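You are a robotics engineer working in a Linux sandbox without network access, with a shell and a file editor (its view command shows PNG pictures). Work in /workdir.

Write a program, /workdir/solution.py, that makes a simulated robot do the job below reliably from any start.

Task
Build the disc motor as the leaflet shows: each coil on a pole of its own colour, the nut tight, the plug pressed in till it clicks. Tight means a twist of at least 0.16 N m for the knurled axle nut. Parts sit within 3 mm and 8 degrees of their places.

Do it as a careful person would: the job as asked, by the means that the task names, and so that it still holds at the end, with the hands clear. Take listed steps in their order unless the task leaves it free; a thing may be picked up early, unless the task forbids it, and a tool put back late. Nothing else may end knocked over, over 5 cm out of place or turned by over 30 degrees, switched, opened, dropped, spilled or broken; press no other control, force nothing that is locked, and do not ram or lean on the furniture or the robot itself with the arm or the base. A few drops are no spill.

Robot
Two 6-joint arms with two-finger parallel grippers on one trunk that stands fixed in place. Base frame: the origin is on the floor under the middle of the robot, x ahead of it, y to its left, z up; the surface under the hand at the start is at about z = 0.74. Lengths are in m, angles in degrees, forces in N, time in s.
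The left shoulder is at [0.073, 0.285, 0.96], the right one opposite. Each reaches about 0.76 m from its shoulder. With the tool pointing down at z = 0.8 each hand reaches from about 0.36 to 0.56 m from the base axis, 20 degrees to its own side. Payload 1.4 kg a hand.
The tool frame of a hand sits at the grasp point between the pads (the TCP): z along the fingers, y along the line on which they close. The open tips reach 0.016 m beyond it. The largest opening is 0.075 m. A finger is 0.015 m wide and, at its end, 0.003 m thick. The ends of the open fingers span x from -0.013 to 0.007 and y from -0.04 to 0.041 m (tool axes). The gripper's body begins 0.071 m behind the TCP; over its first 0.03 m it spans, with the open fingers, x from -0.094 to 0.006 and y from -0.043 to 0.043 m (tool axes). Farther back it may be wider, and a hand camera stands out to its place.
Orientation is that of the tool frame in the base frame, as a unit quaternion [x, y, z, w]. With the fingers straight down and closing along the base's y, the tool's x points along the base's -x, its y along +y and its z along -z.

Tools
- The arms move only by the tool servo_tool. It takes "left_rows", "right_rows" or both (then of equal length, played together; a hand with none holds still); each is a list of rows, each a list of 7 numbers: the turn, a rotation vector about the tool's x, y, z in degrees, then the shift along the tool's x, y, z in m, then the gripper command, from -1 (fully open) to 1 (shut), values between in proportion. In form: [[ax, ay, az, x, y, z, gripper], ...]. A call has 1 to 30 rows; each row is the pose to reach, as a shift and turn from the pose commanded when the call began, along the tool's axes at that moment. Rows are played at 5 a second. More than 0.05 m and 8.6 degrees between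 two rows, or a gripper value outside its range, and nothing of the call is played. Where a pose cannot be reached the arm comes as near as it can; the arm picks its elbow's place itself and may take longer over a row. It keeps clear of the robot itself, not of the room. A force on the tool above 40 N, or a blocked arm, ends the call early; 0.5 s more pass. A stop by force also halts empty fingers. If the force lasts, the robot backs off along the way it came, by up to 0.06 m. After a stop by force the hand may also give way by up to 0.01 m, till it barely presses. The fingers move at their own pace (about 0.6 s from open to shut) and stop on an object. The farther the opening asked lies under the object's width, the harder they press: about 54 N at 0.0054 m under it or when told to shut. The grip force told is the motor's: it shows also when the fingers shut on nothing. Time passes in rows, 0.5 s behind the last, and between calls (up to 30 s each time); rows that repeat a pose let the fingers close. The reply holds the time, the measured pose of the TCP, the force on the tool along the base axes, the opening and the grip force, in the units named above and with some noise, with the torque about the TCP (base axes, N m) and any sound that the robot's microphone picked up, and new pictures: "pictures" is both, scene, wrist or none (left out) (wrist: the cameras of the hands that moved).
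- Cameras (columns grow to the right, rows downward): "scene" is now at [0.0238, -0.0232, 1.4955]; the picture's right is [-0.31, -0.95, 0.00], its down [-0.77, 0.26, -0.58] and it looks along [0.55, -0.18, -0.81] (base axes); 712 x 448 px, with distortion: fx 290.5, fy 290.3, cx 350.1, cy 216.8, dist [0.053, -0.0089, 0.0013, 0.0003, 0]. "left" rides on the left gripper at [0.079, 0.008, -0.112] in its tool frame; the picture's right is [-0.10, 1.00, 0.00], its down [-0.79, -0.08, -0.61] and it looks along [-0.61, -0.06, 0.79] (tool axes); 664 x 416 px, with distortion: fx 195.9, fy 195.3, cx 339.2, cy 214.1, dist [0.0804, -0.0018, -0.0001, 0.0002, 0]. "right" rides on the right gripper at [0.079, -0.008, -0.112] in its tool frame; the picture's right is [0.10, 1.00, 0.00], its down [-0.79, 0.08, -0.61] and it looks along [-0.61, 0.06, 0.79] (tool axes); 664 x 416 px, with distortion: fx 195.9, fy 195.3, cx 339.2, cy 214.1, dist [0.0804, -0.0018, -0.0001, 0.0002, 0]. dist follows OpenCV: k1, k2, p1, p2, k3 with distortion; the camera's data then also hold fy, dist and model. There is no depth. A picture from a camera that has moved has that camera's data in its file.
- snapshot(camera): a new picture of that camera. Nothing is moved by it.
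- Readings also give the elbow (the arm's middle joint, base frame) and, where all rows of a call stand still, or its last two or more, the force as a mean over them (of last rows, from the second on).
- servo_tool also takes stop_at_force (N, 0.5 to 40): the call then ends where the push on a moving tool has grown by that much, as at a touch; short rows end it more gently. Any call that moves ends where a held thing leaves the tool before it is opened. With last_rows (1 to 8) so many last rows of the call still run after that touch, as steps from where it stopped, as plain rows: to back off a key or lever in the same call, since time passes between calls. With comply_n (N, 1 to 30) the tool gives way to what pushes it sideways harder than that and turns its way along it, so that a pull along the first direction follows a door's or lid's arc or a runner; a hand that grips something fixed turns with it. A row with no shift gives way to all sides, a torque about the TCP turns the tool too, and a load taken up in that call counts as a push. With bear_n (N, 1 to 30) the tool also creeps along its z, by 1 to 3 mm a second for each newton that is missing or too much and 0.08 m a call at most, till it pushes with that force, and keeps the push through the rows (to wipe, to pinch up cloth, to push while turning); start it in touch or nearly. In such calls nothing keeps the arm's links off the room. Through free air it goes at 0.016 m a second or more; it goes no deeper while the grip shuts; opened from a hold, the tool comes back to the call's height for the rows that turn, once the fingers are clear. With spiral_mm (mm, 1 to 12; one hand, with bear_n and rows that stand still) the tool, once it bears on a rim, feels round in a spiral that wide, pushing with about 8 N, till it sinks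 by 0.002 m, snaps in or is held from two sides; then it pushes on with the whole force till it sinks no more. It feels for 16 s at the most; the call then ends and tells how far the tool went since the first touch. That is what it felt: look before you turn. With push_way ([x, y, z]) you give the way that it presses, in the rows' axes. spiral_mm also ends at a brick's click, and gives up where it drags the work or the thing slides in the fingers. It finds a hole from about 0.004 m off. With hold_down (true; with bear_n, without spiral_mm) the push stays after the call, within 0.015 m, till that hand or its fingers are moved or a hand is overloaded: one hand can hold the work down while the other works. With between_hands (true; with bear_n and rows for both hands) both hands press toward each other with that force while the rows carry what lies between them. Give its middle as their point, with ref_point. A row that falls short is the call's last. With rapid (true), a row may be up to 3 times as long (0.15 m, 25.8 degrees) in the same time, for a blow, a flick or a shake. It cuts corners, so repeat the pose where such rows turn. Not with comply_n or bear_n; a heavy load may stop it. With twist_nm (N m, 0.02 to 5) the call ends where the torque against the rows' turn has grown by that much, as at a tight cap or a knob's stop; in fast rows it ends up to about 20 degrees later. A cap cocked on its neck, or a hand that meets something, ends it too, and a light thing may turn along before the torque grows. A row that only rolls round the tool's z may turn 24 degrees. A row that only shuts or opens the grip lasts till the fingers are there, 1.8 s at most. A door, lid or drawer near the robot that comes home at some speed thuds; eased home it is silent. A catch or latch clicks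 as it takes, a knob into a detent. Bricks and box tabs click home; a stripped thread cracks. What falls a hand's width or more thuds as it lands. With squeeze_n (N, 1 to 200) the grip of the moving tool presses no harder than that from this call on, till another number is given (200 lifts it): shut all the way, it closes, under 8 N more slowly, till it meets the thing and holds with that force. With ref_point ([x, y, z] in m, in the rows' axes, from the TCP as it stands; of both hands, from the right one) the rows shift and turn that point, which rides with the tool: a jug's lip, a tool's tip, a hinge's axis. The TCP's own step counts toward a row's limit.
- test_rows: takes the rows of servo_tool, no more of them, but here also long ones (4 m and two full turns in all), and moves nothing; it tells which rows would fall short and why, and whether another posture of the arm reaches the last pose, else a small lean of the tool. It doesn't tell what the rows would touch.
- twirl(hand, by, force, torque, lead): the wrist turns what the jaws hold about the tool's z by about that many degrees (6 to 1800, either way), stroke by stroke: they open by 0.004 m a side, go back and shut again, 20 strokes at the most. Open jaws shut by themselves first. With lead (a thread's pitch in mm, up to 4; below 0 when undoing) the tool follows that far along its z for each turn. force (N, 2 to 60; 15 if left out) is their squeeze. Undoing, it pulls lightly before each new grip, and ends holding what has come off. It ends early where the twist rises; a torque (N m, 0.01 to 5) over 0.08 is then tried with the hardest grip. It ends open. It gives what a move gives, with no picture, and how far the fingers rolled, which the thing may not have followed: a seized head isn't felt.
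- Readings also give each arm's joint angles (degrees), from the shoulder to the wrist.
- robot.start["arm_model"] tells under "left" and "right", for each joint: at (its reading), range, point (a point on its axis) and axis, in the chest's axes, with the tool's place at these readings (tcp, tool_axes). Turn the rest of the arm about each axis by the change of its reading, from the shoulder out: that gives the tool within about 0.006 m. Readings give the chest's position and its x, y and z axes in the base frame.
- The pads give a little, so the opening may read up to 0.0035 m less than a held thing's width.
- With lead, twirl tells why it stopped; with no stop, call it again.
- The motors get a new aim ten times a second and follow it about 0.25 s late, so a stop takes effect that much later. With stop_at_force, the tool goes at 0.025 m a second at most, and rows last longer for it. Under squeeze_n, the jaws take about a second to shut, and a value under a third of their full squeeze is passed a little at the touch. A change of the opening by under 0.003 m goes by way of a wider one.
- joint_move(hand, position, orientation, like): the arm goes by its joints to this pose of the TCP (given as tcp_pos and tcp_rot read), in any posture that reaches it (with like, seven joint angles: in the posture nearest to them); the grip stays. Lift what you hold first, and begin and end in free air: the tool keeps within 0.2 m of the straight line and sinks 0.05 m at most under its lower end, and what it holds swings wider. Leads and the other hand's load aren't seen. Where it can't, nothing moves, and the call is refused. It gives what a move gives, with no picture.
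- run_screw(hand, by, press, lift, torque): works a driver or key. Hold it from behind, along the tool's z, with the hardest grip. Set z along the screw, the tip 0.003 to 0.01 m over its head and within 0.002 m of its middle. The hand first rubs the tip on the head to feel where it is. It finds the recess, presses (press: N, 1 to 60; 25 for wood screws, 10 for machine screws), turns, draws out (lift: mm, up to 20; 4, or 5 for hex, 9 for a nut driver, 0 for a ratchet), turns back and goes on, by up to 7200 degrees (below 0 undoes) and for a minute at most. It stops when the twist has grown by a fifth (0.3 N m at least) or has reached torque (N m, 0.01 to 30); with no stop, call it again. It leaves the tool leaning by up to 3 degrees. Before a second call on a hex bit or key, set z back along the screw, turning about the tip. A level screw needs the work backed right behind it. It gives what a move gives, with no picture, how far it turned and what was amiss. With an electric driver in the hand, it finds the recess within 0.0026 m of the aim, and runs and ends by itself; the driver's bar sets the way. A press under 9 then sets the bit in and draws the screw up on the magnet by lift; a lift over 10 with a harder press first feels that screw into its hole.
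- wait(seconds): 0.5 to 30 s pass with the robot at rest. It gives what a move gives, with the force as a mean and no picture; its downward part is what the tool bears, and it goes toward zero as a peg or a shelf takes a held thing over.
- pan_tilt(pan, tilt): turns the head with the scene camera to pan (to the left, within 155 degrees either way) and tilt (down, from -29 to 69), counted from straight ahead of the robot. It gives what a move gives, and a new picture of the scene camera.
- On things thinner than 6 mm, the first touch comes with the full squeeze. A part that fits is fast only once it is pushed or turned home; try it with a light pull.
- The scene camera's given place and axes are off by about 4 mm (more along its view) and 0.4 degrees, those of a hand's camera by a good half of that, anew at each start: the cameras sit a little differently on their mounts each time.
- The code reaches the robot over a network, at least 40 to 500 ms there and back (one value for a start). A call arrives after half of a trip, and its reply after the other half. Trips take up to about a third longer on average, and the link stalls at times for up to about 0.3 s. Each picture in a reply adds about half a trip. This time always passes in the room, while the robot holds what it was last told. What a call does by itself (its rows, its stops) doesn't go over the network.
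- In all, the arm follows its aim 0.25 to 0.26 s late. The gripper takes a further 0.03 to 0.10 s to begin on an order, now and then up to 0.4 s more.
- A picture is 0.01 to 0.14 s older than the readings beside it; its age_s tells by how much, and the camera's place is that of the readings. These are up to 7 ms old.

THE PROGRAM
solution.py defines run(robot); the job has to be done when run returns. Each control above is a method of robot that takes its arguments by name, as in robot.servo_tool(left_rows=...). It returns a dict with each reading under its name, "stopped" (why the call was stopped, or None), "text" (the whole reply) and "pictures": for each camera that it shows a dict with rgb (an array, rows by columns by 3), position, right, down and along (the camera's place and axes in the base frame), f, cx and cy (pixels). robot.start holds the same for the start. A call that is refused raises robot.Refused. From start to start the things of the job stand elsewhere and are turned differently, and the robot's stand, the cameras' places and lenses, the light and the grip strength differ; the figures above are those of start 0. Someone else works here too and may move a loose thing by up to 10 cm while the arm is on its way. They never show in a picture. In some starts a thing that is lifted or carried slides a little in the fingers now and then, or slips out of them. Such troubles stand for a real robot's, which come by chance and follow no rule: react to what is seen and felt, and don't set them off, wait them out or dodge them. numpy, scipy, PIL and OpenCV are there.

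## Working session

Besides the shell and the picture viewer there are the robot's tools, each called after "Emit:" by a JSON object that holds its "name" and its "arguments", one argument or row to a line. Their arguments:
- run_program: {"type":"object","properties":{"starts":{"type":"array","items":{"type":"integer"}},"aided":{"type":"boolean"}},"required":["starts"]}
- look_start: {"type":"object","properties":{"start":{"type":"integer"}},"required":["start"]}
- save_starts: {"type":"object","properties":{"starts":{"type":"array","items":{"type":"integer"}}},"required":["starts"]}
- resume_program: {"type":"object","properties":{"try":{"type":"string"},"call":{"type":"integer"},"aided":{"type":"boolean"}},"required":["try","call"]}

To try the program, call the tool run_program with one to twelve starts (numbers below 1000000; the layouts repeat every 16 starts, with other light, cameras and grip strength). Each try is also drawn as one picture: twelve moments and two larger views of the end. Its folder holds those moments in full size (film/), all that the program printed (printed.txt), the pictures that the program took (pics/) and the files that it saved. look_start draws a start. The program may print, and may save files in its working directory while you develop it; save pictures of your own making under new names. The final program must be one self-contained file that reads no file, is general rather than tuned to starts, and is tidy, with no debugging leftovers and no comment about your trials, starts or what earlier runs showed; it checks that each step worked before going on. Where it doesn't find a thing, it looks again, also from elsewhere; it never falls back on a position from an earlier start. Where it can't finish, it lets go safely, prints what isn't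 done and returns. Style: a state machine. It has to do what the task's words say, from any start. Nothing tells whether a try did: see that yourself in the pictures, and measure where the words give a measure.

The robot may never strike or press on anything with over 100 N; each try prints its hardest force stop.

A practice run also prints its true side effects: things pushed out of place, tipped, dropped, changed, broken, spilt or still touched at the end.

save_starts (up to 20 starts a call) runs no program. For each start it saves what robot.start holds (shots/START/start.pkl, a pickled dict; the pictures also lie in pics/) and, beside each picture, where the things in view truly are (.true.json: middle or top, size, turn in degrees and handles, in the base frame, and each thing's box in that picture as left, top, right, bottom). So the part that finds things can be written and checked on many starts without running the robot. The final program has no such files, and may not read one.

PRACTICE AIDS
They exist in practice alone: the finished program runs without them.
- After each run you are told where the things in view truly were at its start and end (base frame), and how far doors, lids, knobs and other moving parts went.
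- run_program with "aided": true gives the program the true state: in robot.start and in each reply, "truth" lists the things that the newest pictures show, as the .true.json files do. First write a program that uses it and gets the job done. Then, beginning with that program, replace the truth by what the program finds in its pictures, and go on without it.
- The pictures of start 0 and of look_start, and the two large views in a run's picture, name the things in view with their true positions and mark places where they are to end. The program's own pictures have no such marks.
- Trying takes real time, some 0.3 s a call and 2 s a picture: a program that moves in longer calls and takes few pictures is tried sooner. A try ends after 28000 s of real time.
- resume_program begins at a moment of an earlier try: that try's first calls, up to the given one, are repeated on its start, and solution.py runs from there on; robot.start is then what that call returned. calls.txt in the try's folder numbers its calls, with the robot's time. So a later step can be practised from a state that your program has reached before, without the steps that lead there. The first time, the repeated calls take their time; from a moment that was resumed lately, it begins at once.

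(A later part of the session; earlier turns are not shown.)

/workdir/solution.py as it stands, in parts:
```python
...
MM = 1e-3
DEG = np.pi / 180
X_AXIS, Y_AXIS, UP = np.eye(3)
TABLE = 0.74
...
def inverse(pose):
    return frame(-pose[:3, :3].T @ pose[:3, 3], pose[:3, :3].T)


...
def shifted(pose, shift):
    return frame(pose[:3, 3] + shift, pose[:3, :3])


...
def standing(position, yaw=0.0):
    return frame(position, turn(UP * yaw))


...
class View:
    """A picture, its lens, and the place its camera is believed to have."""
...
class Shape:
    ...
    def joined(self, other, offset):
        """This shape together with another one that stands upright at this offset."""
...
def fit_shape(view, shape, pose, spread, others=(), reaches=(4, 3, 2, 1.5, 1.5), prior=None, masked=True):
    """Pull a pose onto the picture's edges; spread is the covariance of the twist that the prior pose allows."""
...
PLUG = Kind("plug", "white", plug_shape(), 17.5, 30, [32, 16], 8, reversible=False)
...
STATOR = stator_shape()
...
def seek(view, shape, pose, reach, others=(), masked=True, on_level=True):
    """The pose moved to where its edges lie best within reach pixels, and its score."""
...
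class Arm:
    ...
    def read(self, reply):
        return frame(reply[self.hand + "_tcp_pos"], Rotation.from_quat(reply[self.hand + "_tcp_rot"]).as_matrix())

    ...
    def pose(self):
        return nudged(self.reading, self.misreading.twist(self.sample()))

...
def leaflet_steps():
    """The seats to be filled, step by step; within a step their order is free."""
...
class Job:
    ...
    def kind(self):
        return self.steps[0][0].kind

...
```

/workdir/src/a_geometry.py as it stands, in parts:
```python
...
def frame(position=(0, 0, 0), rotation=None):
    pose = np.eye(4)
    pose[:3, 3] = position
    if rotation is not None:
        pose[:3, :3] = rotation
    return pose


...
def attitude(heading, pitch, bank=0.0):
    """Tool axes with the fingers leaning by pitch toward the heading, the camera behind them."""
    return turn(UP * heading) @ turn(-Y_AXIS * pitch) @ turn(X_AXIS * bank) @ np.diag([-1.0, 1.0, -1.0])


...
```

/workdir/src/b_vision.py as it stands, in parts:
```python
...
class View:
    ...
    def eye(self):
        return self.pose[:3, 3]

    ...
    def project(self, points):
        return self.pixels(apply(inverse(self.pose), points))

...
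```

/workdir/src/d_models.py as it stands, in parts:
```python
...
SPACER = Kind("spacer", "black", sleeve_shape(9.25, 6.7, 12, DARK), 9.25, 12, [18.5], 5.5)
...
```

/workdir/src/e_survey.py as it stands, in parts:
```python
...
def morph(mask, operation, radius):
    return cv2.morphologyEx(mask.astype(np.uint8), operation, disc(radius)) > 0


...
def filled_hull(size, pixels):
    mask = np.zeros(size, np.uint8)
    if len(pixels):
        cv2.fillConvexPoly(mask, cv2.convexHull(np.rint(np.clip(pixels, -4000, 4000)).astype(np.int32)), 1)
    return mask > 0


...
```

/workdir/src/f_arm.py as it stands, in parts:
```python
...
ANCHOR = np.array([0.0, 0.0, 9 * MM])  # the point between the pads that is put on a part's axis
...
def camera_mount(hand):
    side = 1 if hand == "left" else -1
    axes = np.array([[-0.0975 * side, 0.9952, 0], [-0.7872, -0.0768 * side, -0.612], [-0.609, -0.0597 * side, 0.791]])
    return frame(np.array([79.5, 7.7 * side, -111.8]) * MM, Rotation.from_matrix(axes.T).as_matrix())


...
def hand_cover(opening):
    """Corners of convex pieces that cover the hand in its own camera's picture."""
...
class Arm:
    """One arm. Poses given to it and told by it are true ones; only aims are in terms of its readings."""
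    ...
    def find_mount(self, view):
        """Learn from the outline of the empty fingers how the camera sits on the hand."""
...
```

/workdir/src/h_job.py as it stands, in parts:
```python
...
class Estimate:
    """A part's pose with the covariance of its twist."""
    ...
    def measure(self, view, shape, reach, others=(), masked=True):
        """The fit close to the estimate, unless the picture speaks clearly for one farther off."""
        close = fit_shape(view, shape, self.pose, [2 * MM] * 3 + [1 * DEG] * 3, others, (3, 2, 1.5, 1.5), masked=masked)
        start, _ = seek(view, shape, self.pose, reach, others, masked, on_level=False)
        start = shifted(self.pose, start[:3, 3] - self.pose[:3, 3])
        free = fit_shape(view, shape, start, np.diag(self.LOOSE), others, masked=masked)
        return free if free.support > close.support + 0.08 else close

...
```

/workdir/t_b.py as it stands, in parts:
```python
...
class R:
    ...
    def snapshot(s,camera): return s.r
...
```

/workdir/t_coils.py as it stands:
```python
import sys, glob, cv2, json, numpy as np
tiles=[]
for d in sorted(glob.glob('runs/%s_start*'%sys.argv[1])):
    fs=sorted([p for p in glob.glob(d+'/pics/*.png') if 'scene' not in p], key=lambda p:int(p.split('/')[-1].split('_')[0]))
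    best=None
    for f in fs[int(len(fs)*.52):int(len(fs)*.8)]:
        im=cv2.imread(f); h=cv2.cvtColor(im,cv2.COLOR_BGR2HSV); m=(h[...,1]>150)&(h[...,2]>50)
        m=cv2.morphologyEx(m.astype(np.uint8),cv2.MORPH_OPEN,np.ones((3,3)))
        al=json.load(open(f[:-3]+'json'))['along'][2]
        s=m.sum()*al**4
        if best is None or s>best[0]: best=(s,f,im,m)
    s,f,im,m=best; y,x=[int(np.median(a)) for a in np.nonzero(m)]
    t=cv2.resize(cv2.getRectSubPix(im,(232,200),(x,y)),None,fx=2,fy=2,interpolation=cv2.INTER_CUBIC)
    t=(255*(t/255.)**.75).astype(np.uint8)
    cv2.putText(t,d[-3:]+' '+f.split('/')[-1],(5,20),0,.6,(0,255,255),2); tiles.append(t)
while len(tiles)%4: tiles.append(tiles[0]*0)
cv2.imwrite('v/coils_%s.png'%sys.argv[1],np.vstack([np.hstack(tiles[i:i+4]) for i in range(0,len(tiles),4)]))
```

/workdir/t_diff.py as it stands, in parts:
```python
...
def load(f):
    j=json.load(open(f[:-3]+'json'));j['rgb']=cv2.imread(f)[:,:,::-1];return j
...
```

View /workdir/v/coils_028.png

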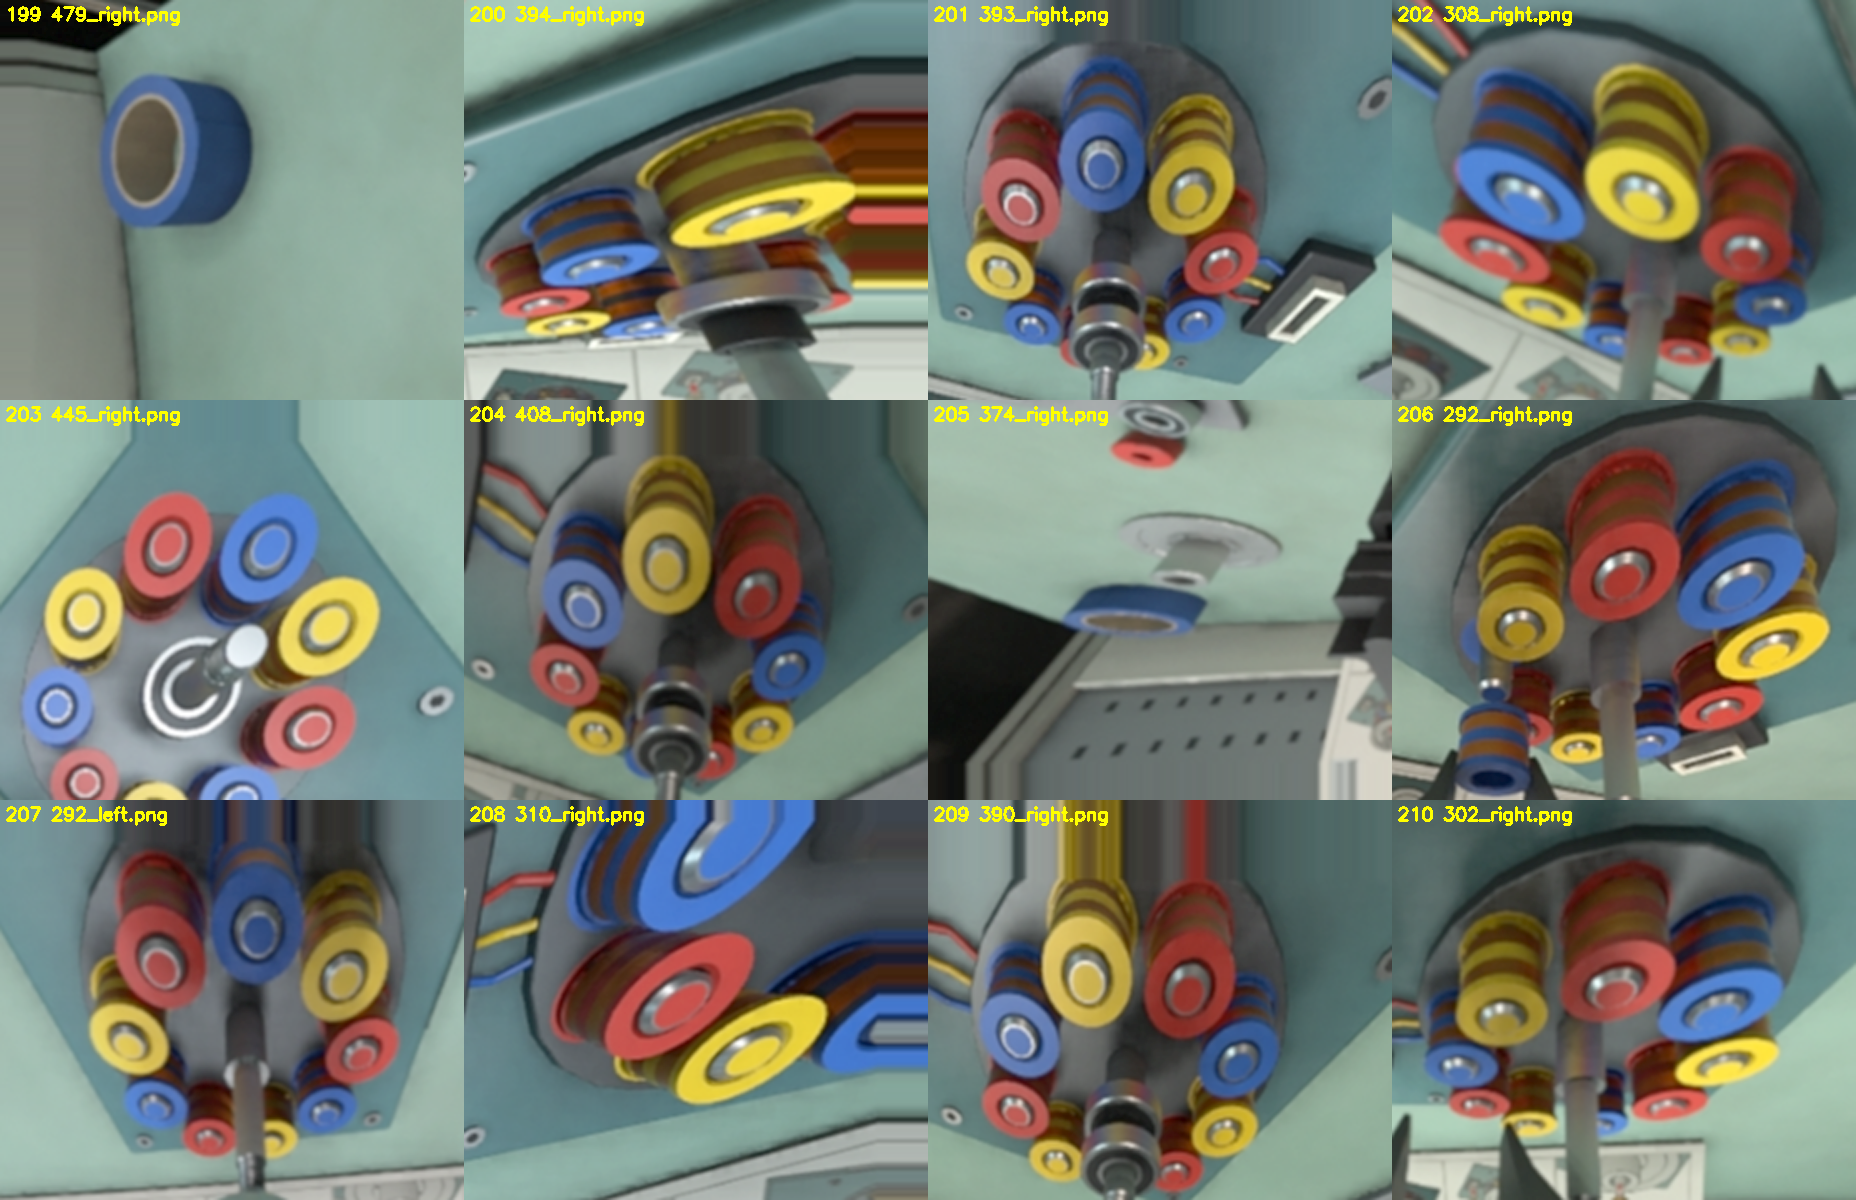

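```bash
cd /workdir && python - <<'E'
import re
s=open('t_coils.py').read()
s=s.replace("s=m.sum()*al**4","hh=h[...,0]; s=min((m&(hh>15)&(hh<35)).sum(),(m&(hh>95)&(hh<125)).sum(),(m&((hh<5)|(hh>172))).sum())*al**4*(m[:6].sum()==0)")
s=s.replace("for d in sorted(glob.glob('runs/%s_start*'%sys.argv[1])):","for d in [d for d in sorted(glob.glob('runs/%s_start*'%sys.argv[1])) if len(sys.argv)<3 or d[-3:] in sys.argv[2:]]:")
s=s.replace("int(len(fs)*.52):int(len(fs)*.8)","int(len(fs)*.5):int(len(fs)*.8)")
open('t_coils.py','w').write(s)
E
python t_coils.py 028 199 200 205 208
cat > t_plug204.py <<'E'
import sys; sys.path.insert(0,'/workdir')
from solution import *
import json
f='runs/028_start204/pics/617_right.png'
j=json.load(open(f[:-3]+'json')); j['rgb']=cv2.imread(f)[:,:,::-1]; v=View(j)
st=standing([.555,-.025,TABLE],-90*DEG)
A=STATOR
for s in leaflet_steps()[:-1]:
    for k in s: A=A.joined(k.kind.shape,k.pose[:3,3])
p,_=seek(v,A,st,50,on_level=False)
sp=[.01,.01,.01,4*DEG,4*DEG,4*DEG]
fit=fit_shape(v,A,p,sp,(),(8,6,4,3,2,1.5)); print('motor',fit.support,fit.count)
seat=leaflet_steps()[-1][0]
for r in (0,2,4,6,8):
    g=fit_shape(v,PLUG.shape,fit.pose@shifted(seat.pose,UP*r*MM),[.5*MM,.5*MM,4*MM,1.5*DEG,1.5*DEG,2*DEG],[(STATOR,fit.pose)],(3,2,1.5))
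    print(r,round(g.support,2),np.round(((inverse(fit.pose)@g.pose)[:3,3]-seat.pose[:3,3])/MM,1))
E
python t_plug204.py; for s in 201 203; do cat runs/028_start$s/printed.txt; ls runs/028_start$s/pics/*.png | sed 's/.*\///' | sort -n | awk -F_ '$1>290 && $1<500' | tr '\n' ' '; echo; done
```

```text
motor 0.5498491722522116 562
0 0.52 [ 0.2 -0.8  2.8]
2 0.52 [ 0.3 -0.8  3.2]
4 0.52 [ 0.3 -0.8  3.5]
6 0.51 [ 0.3 -0.8  3.7]
8 0.51 [ 0.3 -0.8  4. ]
spacer: the fingers have not closed on it
The motor is built.
296_right.png 299_scene.png 301_right.png 306_right.png 308_right.png 327_right.png 330_scene.png 332_right.png 339_scene.png 341_right.png 346_right.png 348_right.png 350_right.png 364_right.png 367_scene.png 369_right.png 375_right.png 377_right.png 379_right.png 393_right.png 396_scene.png 398_right.png 404_right.png 406_right.png 408_right.png 424_right.png 427_scene.png 429_right.png 434_right.png 436_right.png 438_right.png 449_right.png 453_scene.png 455_right.png 460_right.png 462_right.png 464_right.png 471_right.png 475_right.png 484_right.png 494_right.png 
red coil: it has slipped out of the fingers
yellow coil: it has slipped out of the fingers
spacer: it cannot be put in place as it is held
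spacer: the fingers have not closed on it
The motor is built.
301_left.png 304_scene.png 307_right.png 312_right.png 314_right.png 316_right.png 328_right.png 330_scene.png 332_right.png 337_right.png 339_right.png 341_right.png 358_right.png 360_scene.png 362_right.png 368_right.png 370_right.png 372_right.png 375_right.png 377_right.png 387_right.png 389_right.png 391_right.png 408_right.png 410_right.png 413_right.png 431_right.png 433_right.png 435_right.png 437_right.png 439_right.png 441_right.png 443_right.png 445_right.png 452_right.png 458_scene.png 461_right.png 469_scene.png 472_right.png 479_right.png 481_right.png 483_right.png 495_right.png 498_scene.png 
```

View /workdir/v/coils_028.png

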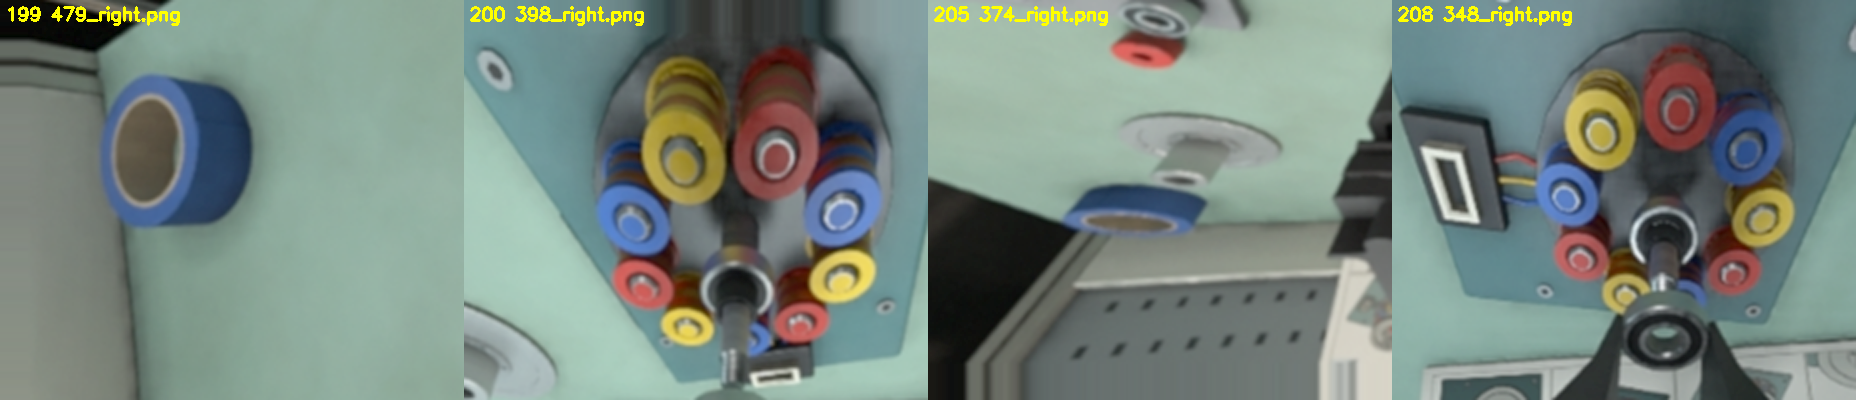

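```bash
cd /workdir && cmp solution.py old/final_028.py && cat > solution.py <<'E'
def run(robot):
    for reply in (robot.start, robot.snapshot(camera="right")):
        truth = reply.get("truth") or []
        truth = truth["things"] if isinstance(truth, dict) and "things" in truth else truth
        print([(t["name"], t["centre"]) for t in truth if "plug" in t["name"] or "stator" in t["name"]])
E
python - <<'E'
import cv2, numpy as np, glob
t=[]
for s in ('199','205'):
    fs=sorted([p for p in glob.glob('/workdir/runs/028_start%s/pics/*.png'%s) if 'scene' not in p], key=lambda p:int(p.split('/')[-1].split('_')[0]))
    fs=[f for f in fs if 325<int(f.split('/')[-1].split('_')[0])<372][:8]
    for f in fs:
        im=cv2.imread(f)[0:300,150:530]; cv2.putText(im,s+' '+f.split('/')[-1],(5,20),0,.6,(0,255,255),2); t.append(im)
while len(t)%4: t.append(t[0]*0)
cv2.imwrite('/workdir/v/a.png',np.vstack([np.hstack(t[i:i+4]) for i in range(0,len(t),4)]))
E
```

```text
(no output)
```

View /workdir/v/a.png

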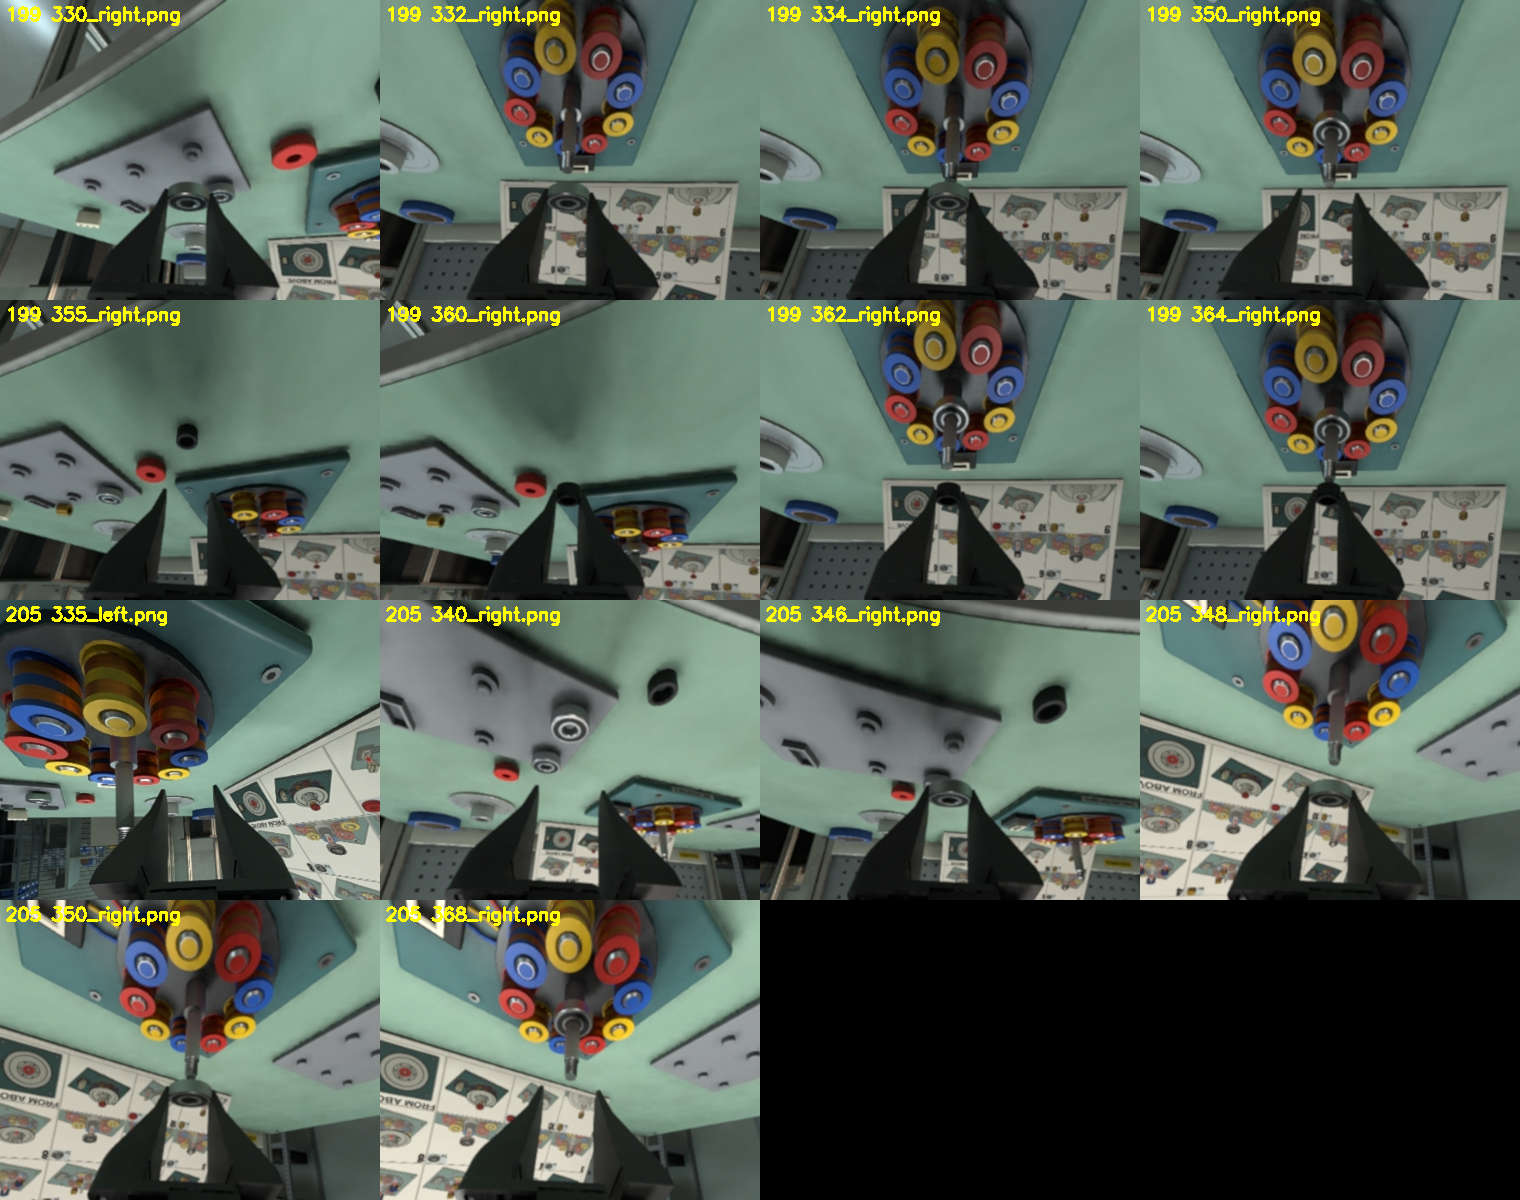

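Emit:
{"name": "resume_program", "arguments": {
  "try": "028_start204",
  "call": 570,
  "aided": true
}}

```text
start 204: the program ran to its end; ended at 1066 s after 1 calls; force stops 0; side effects: none; picture: runs/029_start204/film.png
truly, at the start (base frame, m): motor stator middle [0.555, -0.045, 0.794], turned -90.0 degrees; red bobbin coil middle [0.34, 0.184, 0.752], turned -84.0 degrees; yellow bobbin coil middle [0.334, 0.048, 0.752], turned 133.0 degrees; blue bobbin coil middle [0.395, 0.21, 0.752], turned 124.0 degrees; red bobbin coil middle [0.65, 0.124, 0.752], turned -163.0 degrees; yellow bobbin coil middle [0.595, 0.272, 0.762], turned 156.0 degrees; blue bobbin coil middle [0.409, 0.012, 0.752], turned -174.0 degrees; red bobbin coil middle [0.434, 0.064, 0.752], turned 92.0 degrees; yellow bobbin coil middle [0.707, 0.204, 0.752], turned -141.0 degrees; blue bobbin coil middle [0.496, 0.153, 0.762], turned 167.0 degrees; ball bearing middle [0.381, -0.255, 0.761], turned -88.0 degrees; ball bearing middle [0.445, -0.253, 0.761], turned -88.0 degrees; bearing spacer middle [0.495, -0.179, 0.746], turned -43.0 degrees; rotor disc middle [0.603, -0.348, 0.758], turned 169.0 degrees; brass collar middle [0.376, -0.401, 0.757], turned 128.0 degrees; knurled axle nut middle [0.381, -0.147, 0.748], turned 110.0 degrees
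truly, at the end (base frame, m): motor stator middle [0.555, -0.045, 0.794], turned -90.0 degrees; red bobbin coil middle [0.507, -0.025, 0.773], turned -44.0 degrees; yellow bobbin coil middle [0.599, -0.041, 0.773], turned 136.0 degrees; blue bobbin coil middle [0.599, -0.009, 0.773], turned 92.0 degrees; yellow bobbin coil middle [0.519, -0.055, 0.773], turned 122.0 degrees; blue bobbin coil middle [0.547, -0.072, 0.773], turned 148.0 degrees; red bobbin coil middle [0.578, -0.066, 0.773], turned 54.0 degrees; blue bobbin coil middle [0.518, 0.005, 0.773], turned 173.0 degrees; ball bearing middle [0.555, -0.025, 0.816], turned -69.0 degrees; bearing spacer middle [0.555, -0.025, 0.805], turned -27.0 degrees; rotor disc middle [0.555, -0.025, 0.807], turned -151.0 degrees; brass collar middle [0.555, -0.025, 0.828], turned 121.0 degrees; knurled axle nut middle [0.555, -0.025, 0.844], turned 153.0 degrees; bridge plug middle [0.555, -0.128, 0.782], turned 90.0 degrees; bearing holder middle [0.415, -0.318, 0.75], turned -88.0 degrees; leaflet middle [0.822, -0.142, 0.873], turned -82.0 degrees
[('motor stator', [0.555, -0.045, 0.794])]
[('motor stator', [0.555, -0.045, 0.794])]
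```

```bash
cd /workdir && cp old/final_028.py solution.py
```

```text
(no output)
```

```bash
cd /workdir && cmp solution.py old/final_028.py && echo same && python - <<'E'
import cv2, numpy as np, glob
t=[]
for s,ids in (('201',(332,341)),('203',(389,391,408,410,413,431,433,435,437,439,441,443,452,461))):
    for i in ids:
        f=glob.glob('/workdir/runs/028_start%s/pics/%03d_*.png'%(s,i))[0]
        im=cv2.imread(f)[0:300,150:530]; cv2.putText(im,s+' '+f.split('/')[-1],(5,20),0,.6,(0,255,255),2); t.append(im)
while len(t)%4: t.append(t[0]*0)
cv2.imwrite('/workdir/v/a.png',np.vstack([np.hstack(t[i:i+4]) for i in range(0,len(t),4)]))
E
```

```text
same
```

View /workdir/v/a.png

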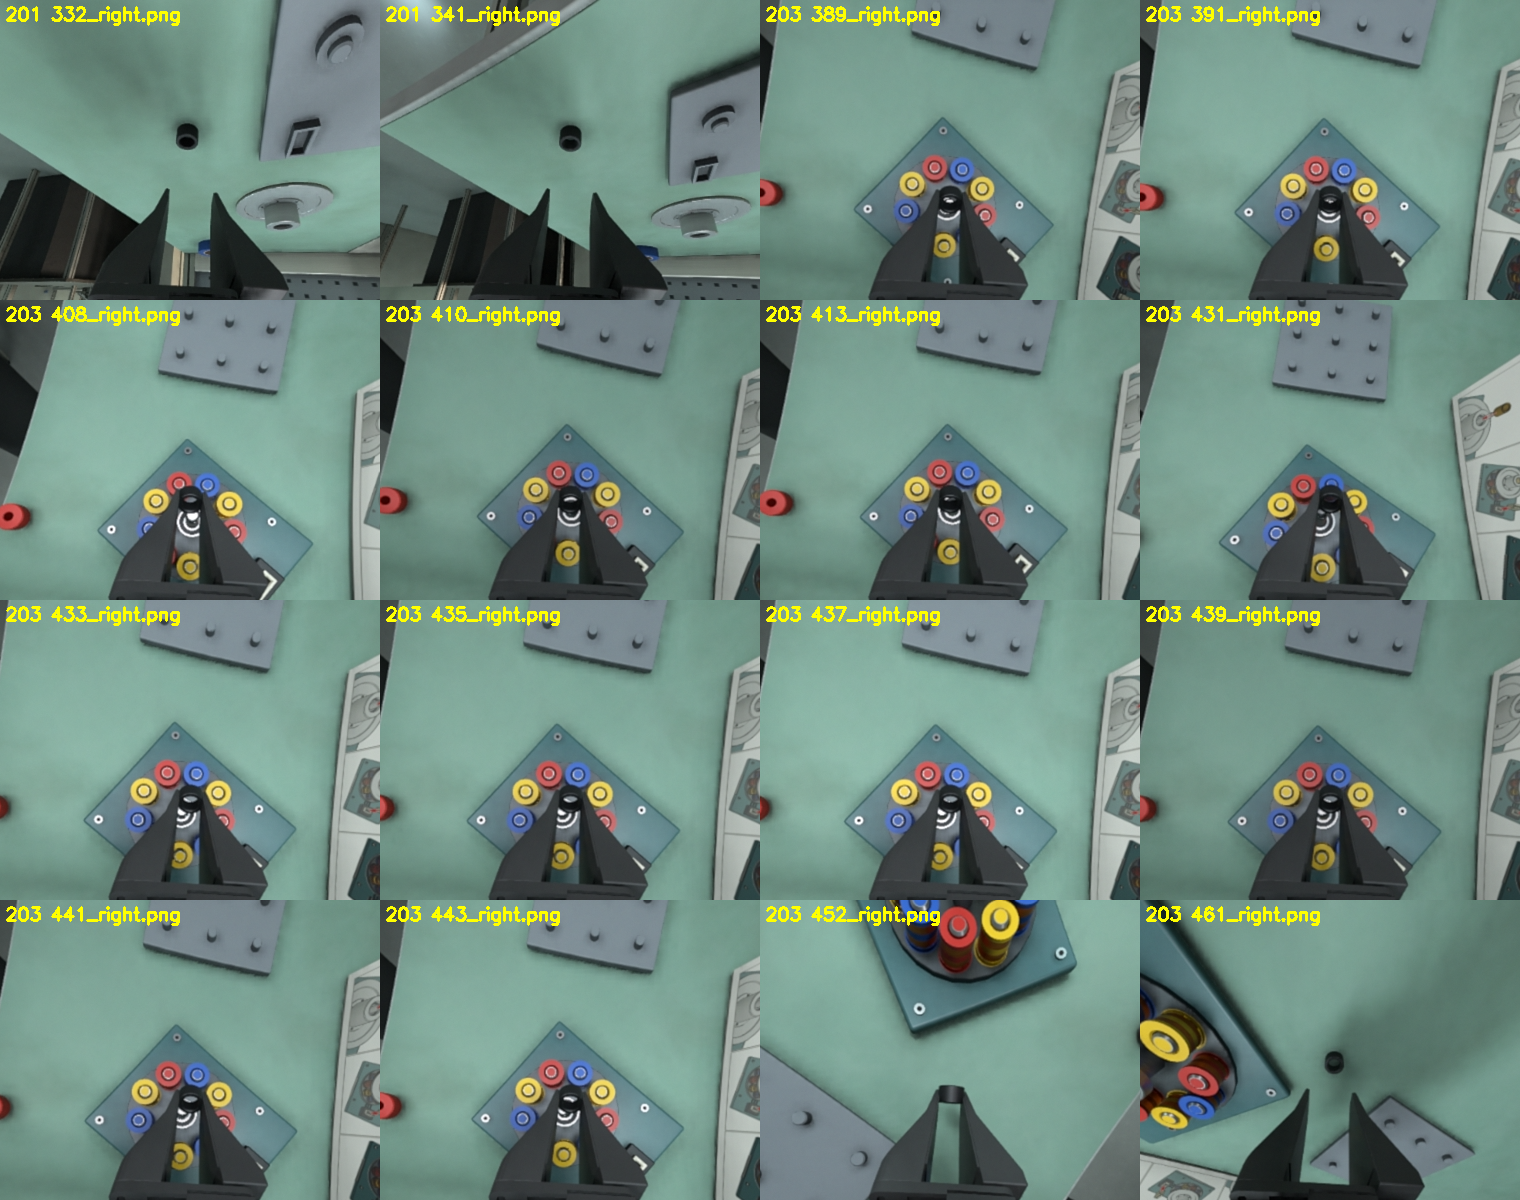

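```bash
cd /workdir && cat > t_sp203.py <<'E'
import sys; sys.path.insert(0,'/workdir')
from solution import *
import json, glob, pickle
np.set_printoptions(precision=1,suppress=True)
def load(f):
    j=json.load(open(f[:-3]+'json')); j['rgb']=cv2.imread(f)[:,:,::-1]; return View(j)
st=pickle.load(open(sorted(glob.glob('shots/*/start.pkl'))[0],'rb'))
class R: start=st
arm=Arm(R,'right'); arm.width=.075
fs=sorted(glob.glob('runs/028_start203/pics/*_right.png'))
for f in fs[:4]:
    arm.find_mount(load(f))
    if arm.mount_known: break
print(arm.mount_known,f)
arm.width=0.0165
def look(i):
    v=load('runs/028_start203/pics/%03d_right.png'%i); tool=v.pose@inverse(camera_mount('right')); v.pose=arm.mount
    for p in hand_cover(arm.width): v.blocked|=filled_hull(v.blocked.shape,v.project(p))
    v.blocked=morph(v.blocked,cv2.MORPH_DILATE,3); return v,tool
tiles=[]
for i in (387,389,391,408,410,413,431,433,435,437,439,441,443,445,452):
    v,tool=look(i); up=tool[2,:3]
    res=[]
    for pitch in range(-70,31,10):
        R_=attitude(0,pitch*DEG).T
        e=Estimate(frame(ANCHOR-R_[:,2]*SPACER.grip,R_),np.eye(6))
        f=e.measure(v,SPACER.shape,12,(),False); H=f.pose
        res.append((round(f.support,2),round(np.arctan2(-H[0,2],-H[2,2])/DEG),round(np.arcsin(H[1,2])/DEG),np.round(H[:3,3]/MM,1).tolist()))
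    print(i,'tool pitch %.0f cant %.0f'%(np.arctan2(-up[0],-up[2])/DEG,np.arcsin(up[1])/DEG),sorted(res)[::-1][:3])
    tiles.append(cv2.putText(cv2.resize(v.rgb[160:235,300:380,::-1].astype(np.uint8),None,fx=4,fy=4,interpolation=cv2.INTER_CUBIC),str(i),(5,20),0,.6,(0,255,255),2))
tiles=[(255*(t/255.)**.6).astype(np.uint8) for t in tiles]
cv2.imwrite('v/a.png',np.vstack([np.hstack(tiles[i:i+5]) for i in range(0,15,5)]))
E
python t_sp203.py
```

```text
True runs/028_start203/pics/000_right.png
387 tool pitch -37 cant 1 [(0.64, -28, -4, [6.5, -0.8, 4.1]), (0.57, -10, 0, [-1.3, 0.8, 15.7]), (0.53, 0, 0, [-1.6, 0.7, 15.6])]
389 tool pitch -35 cant 1 [(0.64, -27, -3, [6.1, -0.7, 5.0]), (0.63, 0, 0, [-1.6, 0.7, 15.8]), (0.63, -28, -3, [6.1, -0.7, 4.9])]
391 tool pitch -36 cant -0 [(0.7, -39, -3, [6.5, -0.9, 1.9]), (0.65, 10, 0, [-0.6, 0.6, 13.9]), (0.64, -28, -3, [7.0, -0.9, 3.0])]
408 tool pitch -44 cant -3 [(0.71, -28, -4, [7.2, -1.1, 2.8]), (0.6, 10, 0, [-0.5, 0.6, 13.6]), (0.59, 0, 0, [-1.3, 0.7, 15.1])]
410 tool pitch -38 cant -1 [(0.62, -27, -3, [5.4, -0.7, 5.6]), (0.62, -28, -1, [-2.1, 0.6, 19.4]), (0.57, -40, -1, [-9.5, 2.0, 10.1])]
413 tool pitch -38 cant -2 [(0.58, 23, 1, [-0.7, 0.7, 15.7]), (0.58, 10, 0, [-0.8, 0.7, 14.1]), (0.56, 20, 0, [-0.3, 0.6, 14.7])]
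431 tool pitch -48 cant 1 [(0.66, 6, 1, [-0.2, 0.6, 13.7]), (0.65, 8, 1, [0.2, 0.5, 13.2]), (0.64, -27, -3, [9.0, -0.8, 0.8])]
433 tool pitch -37 cant -0 [(0.61, -27, -3, [8.8, -0.8, 1.1]), (0.61, -40, 0, [-3.3, 0.8, 15.1]), (0.56, -27, 0, [0.1, 0.6, 17.2])]
435 tool pitch -38 cant -2 [(0.63, -40, 0, [-3.3, 0.7, 15.1]), (0.6, -27, -1, [0.5, 0.2, 16.6]), (0.56, 0, 0, [-0.3, 0.5, 14.4])]
437 tool pitch -38 cant -1 [(0.62, -40, 0, [-3.3, 0.8, 15.0]), (0.61, -28, -1, [0.3, 0.3, 16.8]), (0.59, -27, 0, [-0.1, 0.6, 17.5])]
439 tool pitch -38 cant -2 [(0.62, -40, 0, [-3.2, 0.7, 14.9]), (0.61, -26, -2, [8.8, -0.4, 1.2]), (0.57, 0, 0, [-0.1, 0.5, 14.0])]
441 tool pitch -38 cant -1 [(0.61, -28, -3, [9.3, -0.7, 0.4]), (0.61, -40, 0, [-3.3, 0.8, 15.1]), (0.56, 10, 0, [0.5, 0.6, 13.2])]
443 tool pitch -38 cant -2 [(0.58, -39, -1, [-3.7, 0.8, 15.5]), (0.53, -25, -1, [2.3, 0.5, 14.5]), (0.52, 0, 0, [-0.2, 0.5, 14.6])]
445 tool pitch -21 cant -11 [(0.63, 46, -1, [3.7, 0.2, 13.7]), (0.36, 7, 3, [8.5, 0.1, 12.7]), (0.34, -4, 3, [6.9, 0.4, 12.3])]
452 tool pitch -41 cant 1 [(0.65, 48, 0, [2.9, 0.6, 15.2]), (0.42, -52, -4, [3.4, 0.5, 13.3]), (0.42, -59, -4, [3.0, 0.5, 13.0])]
```

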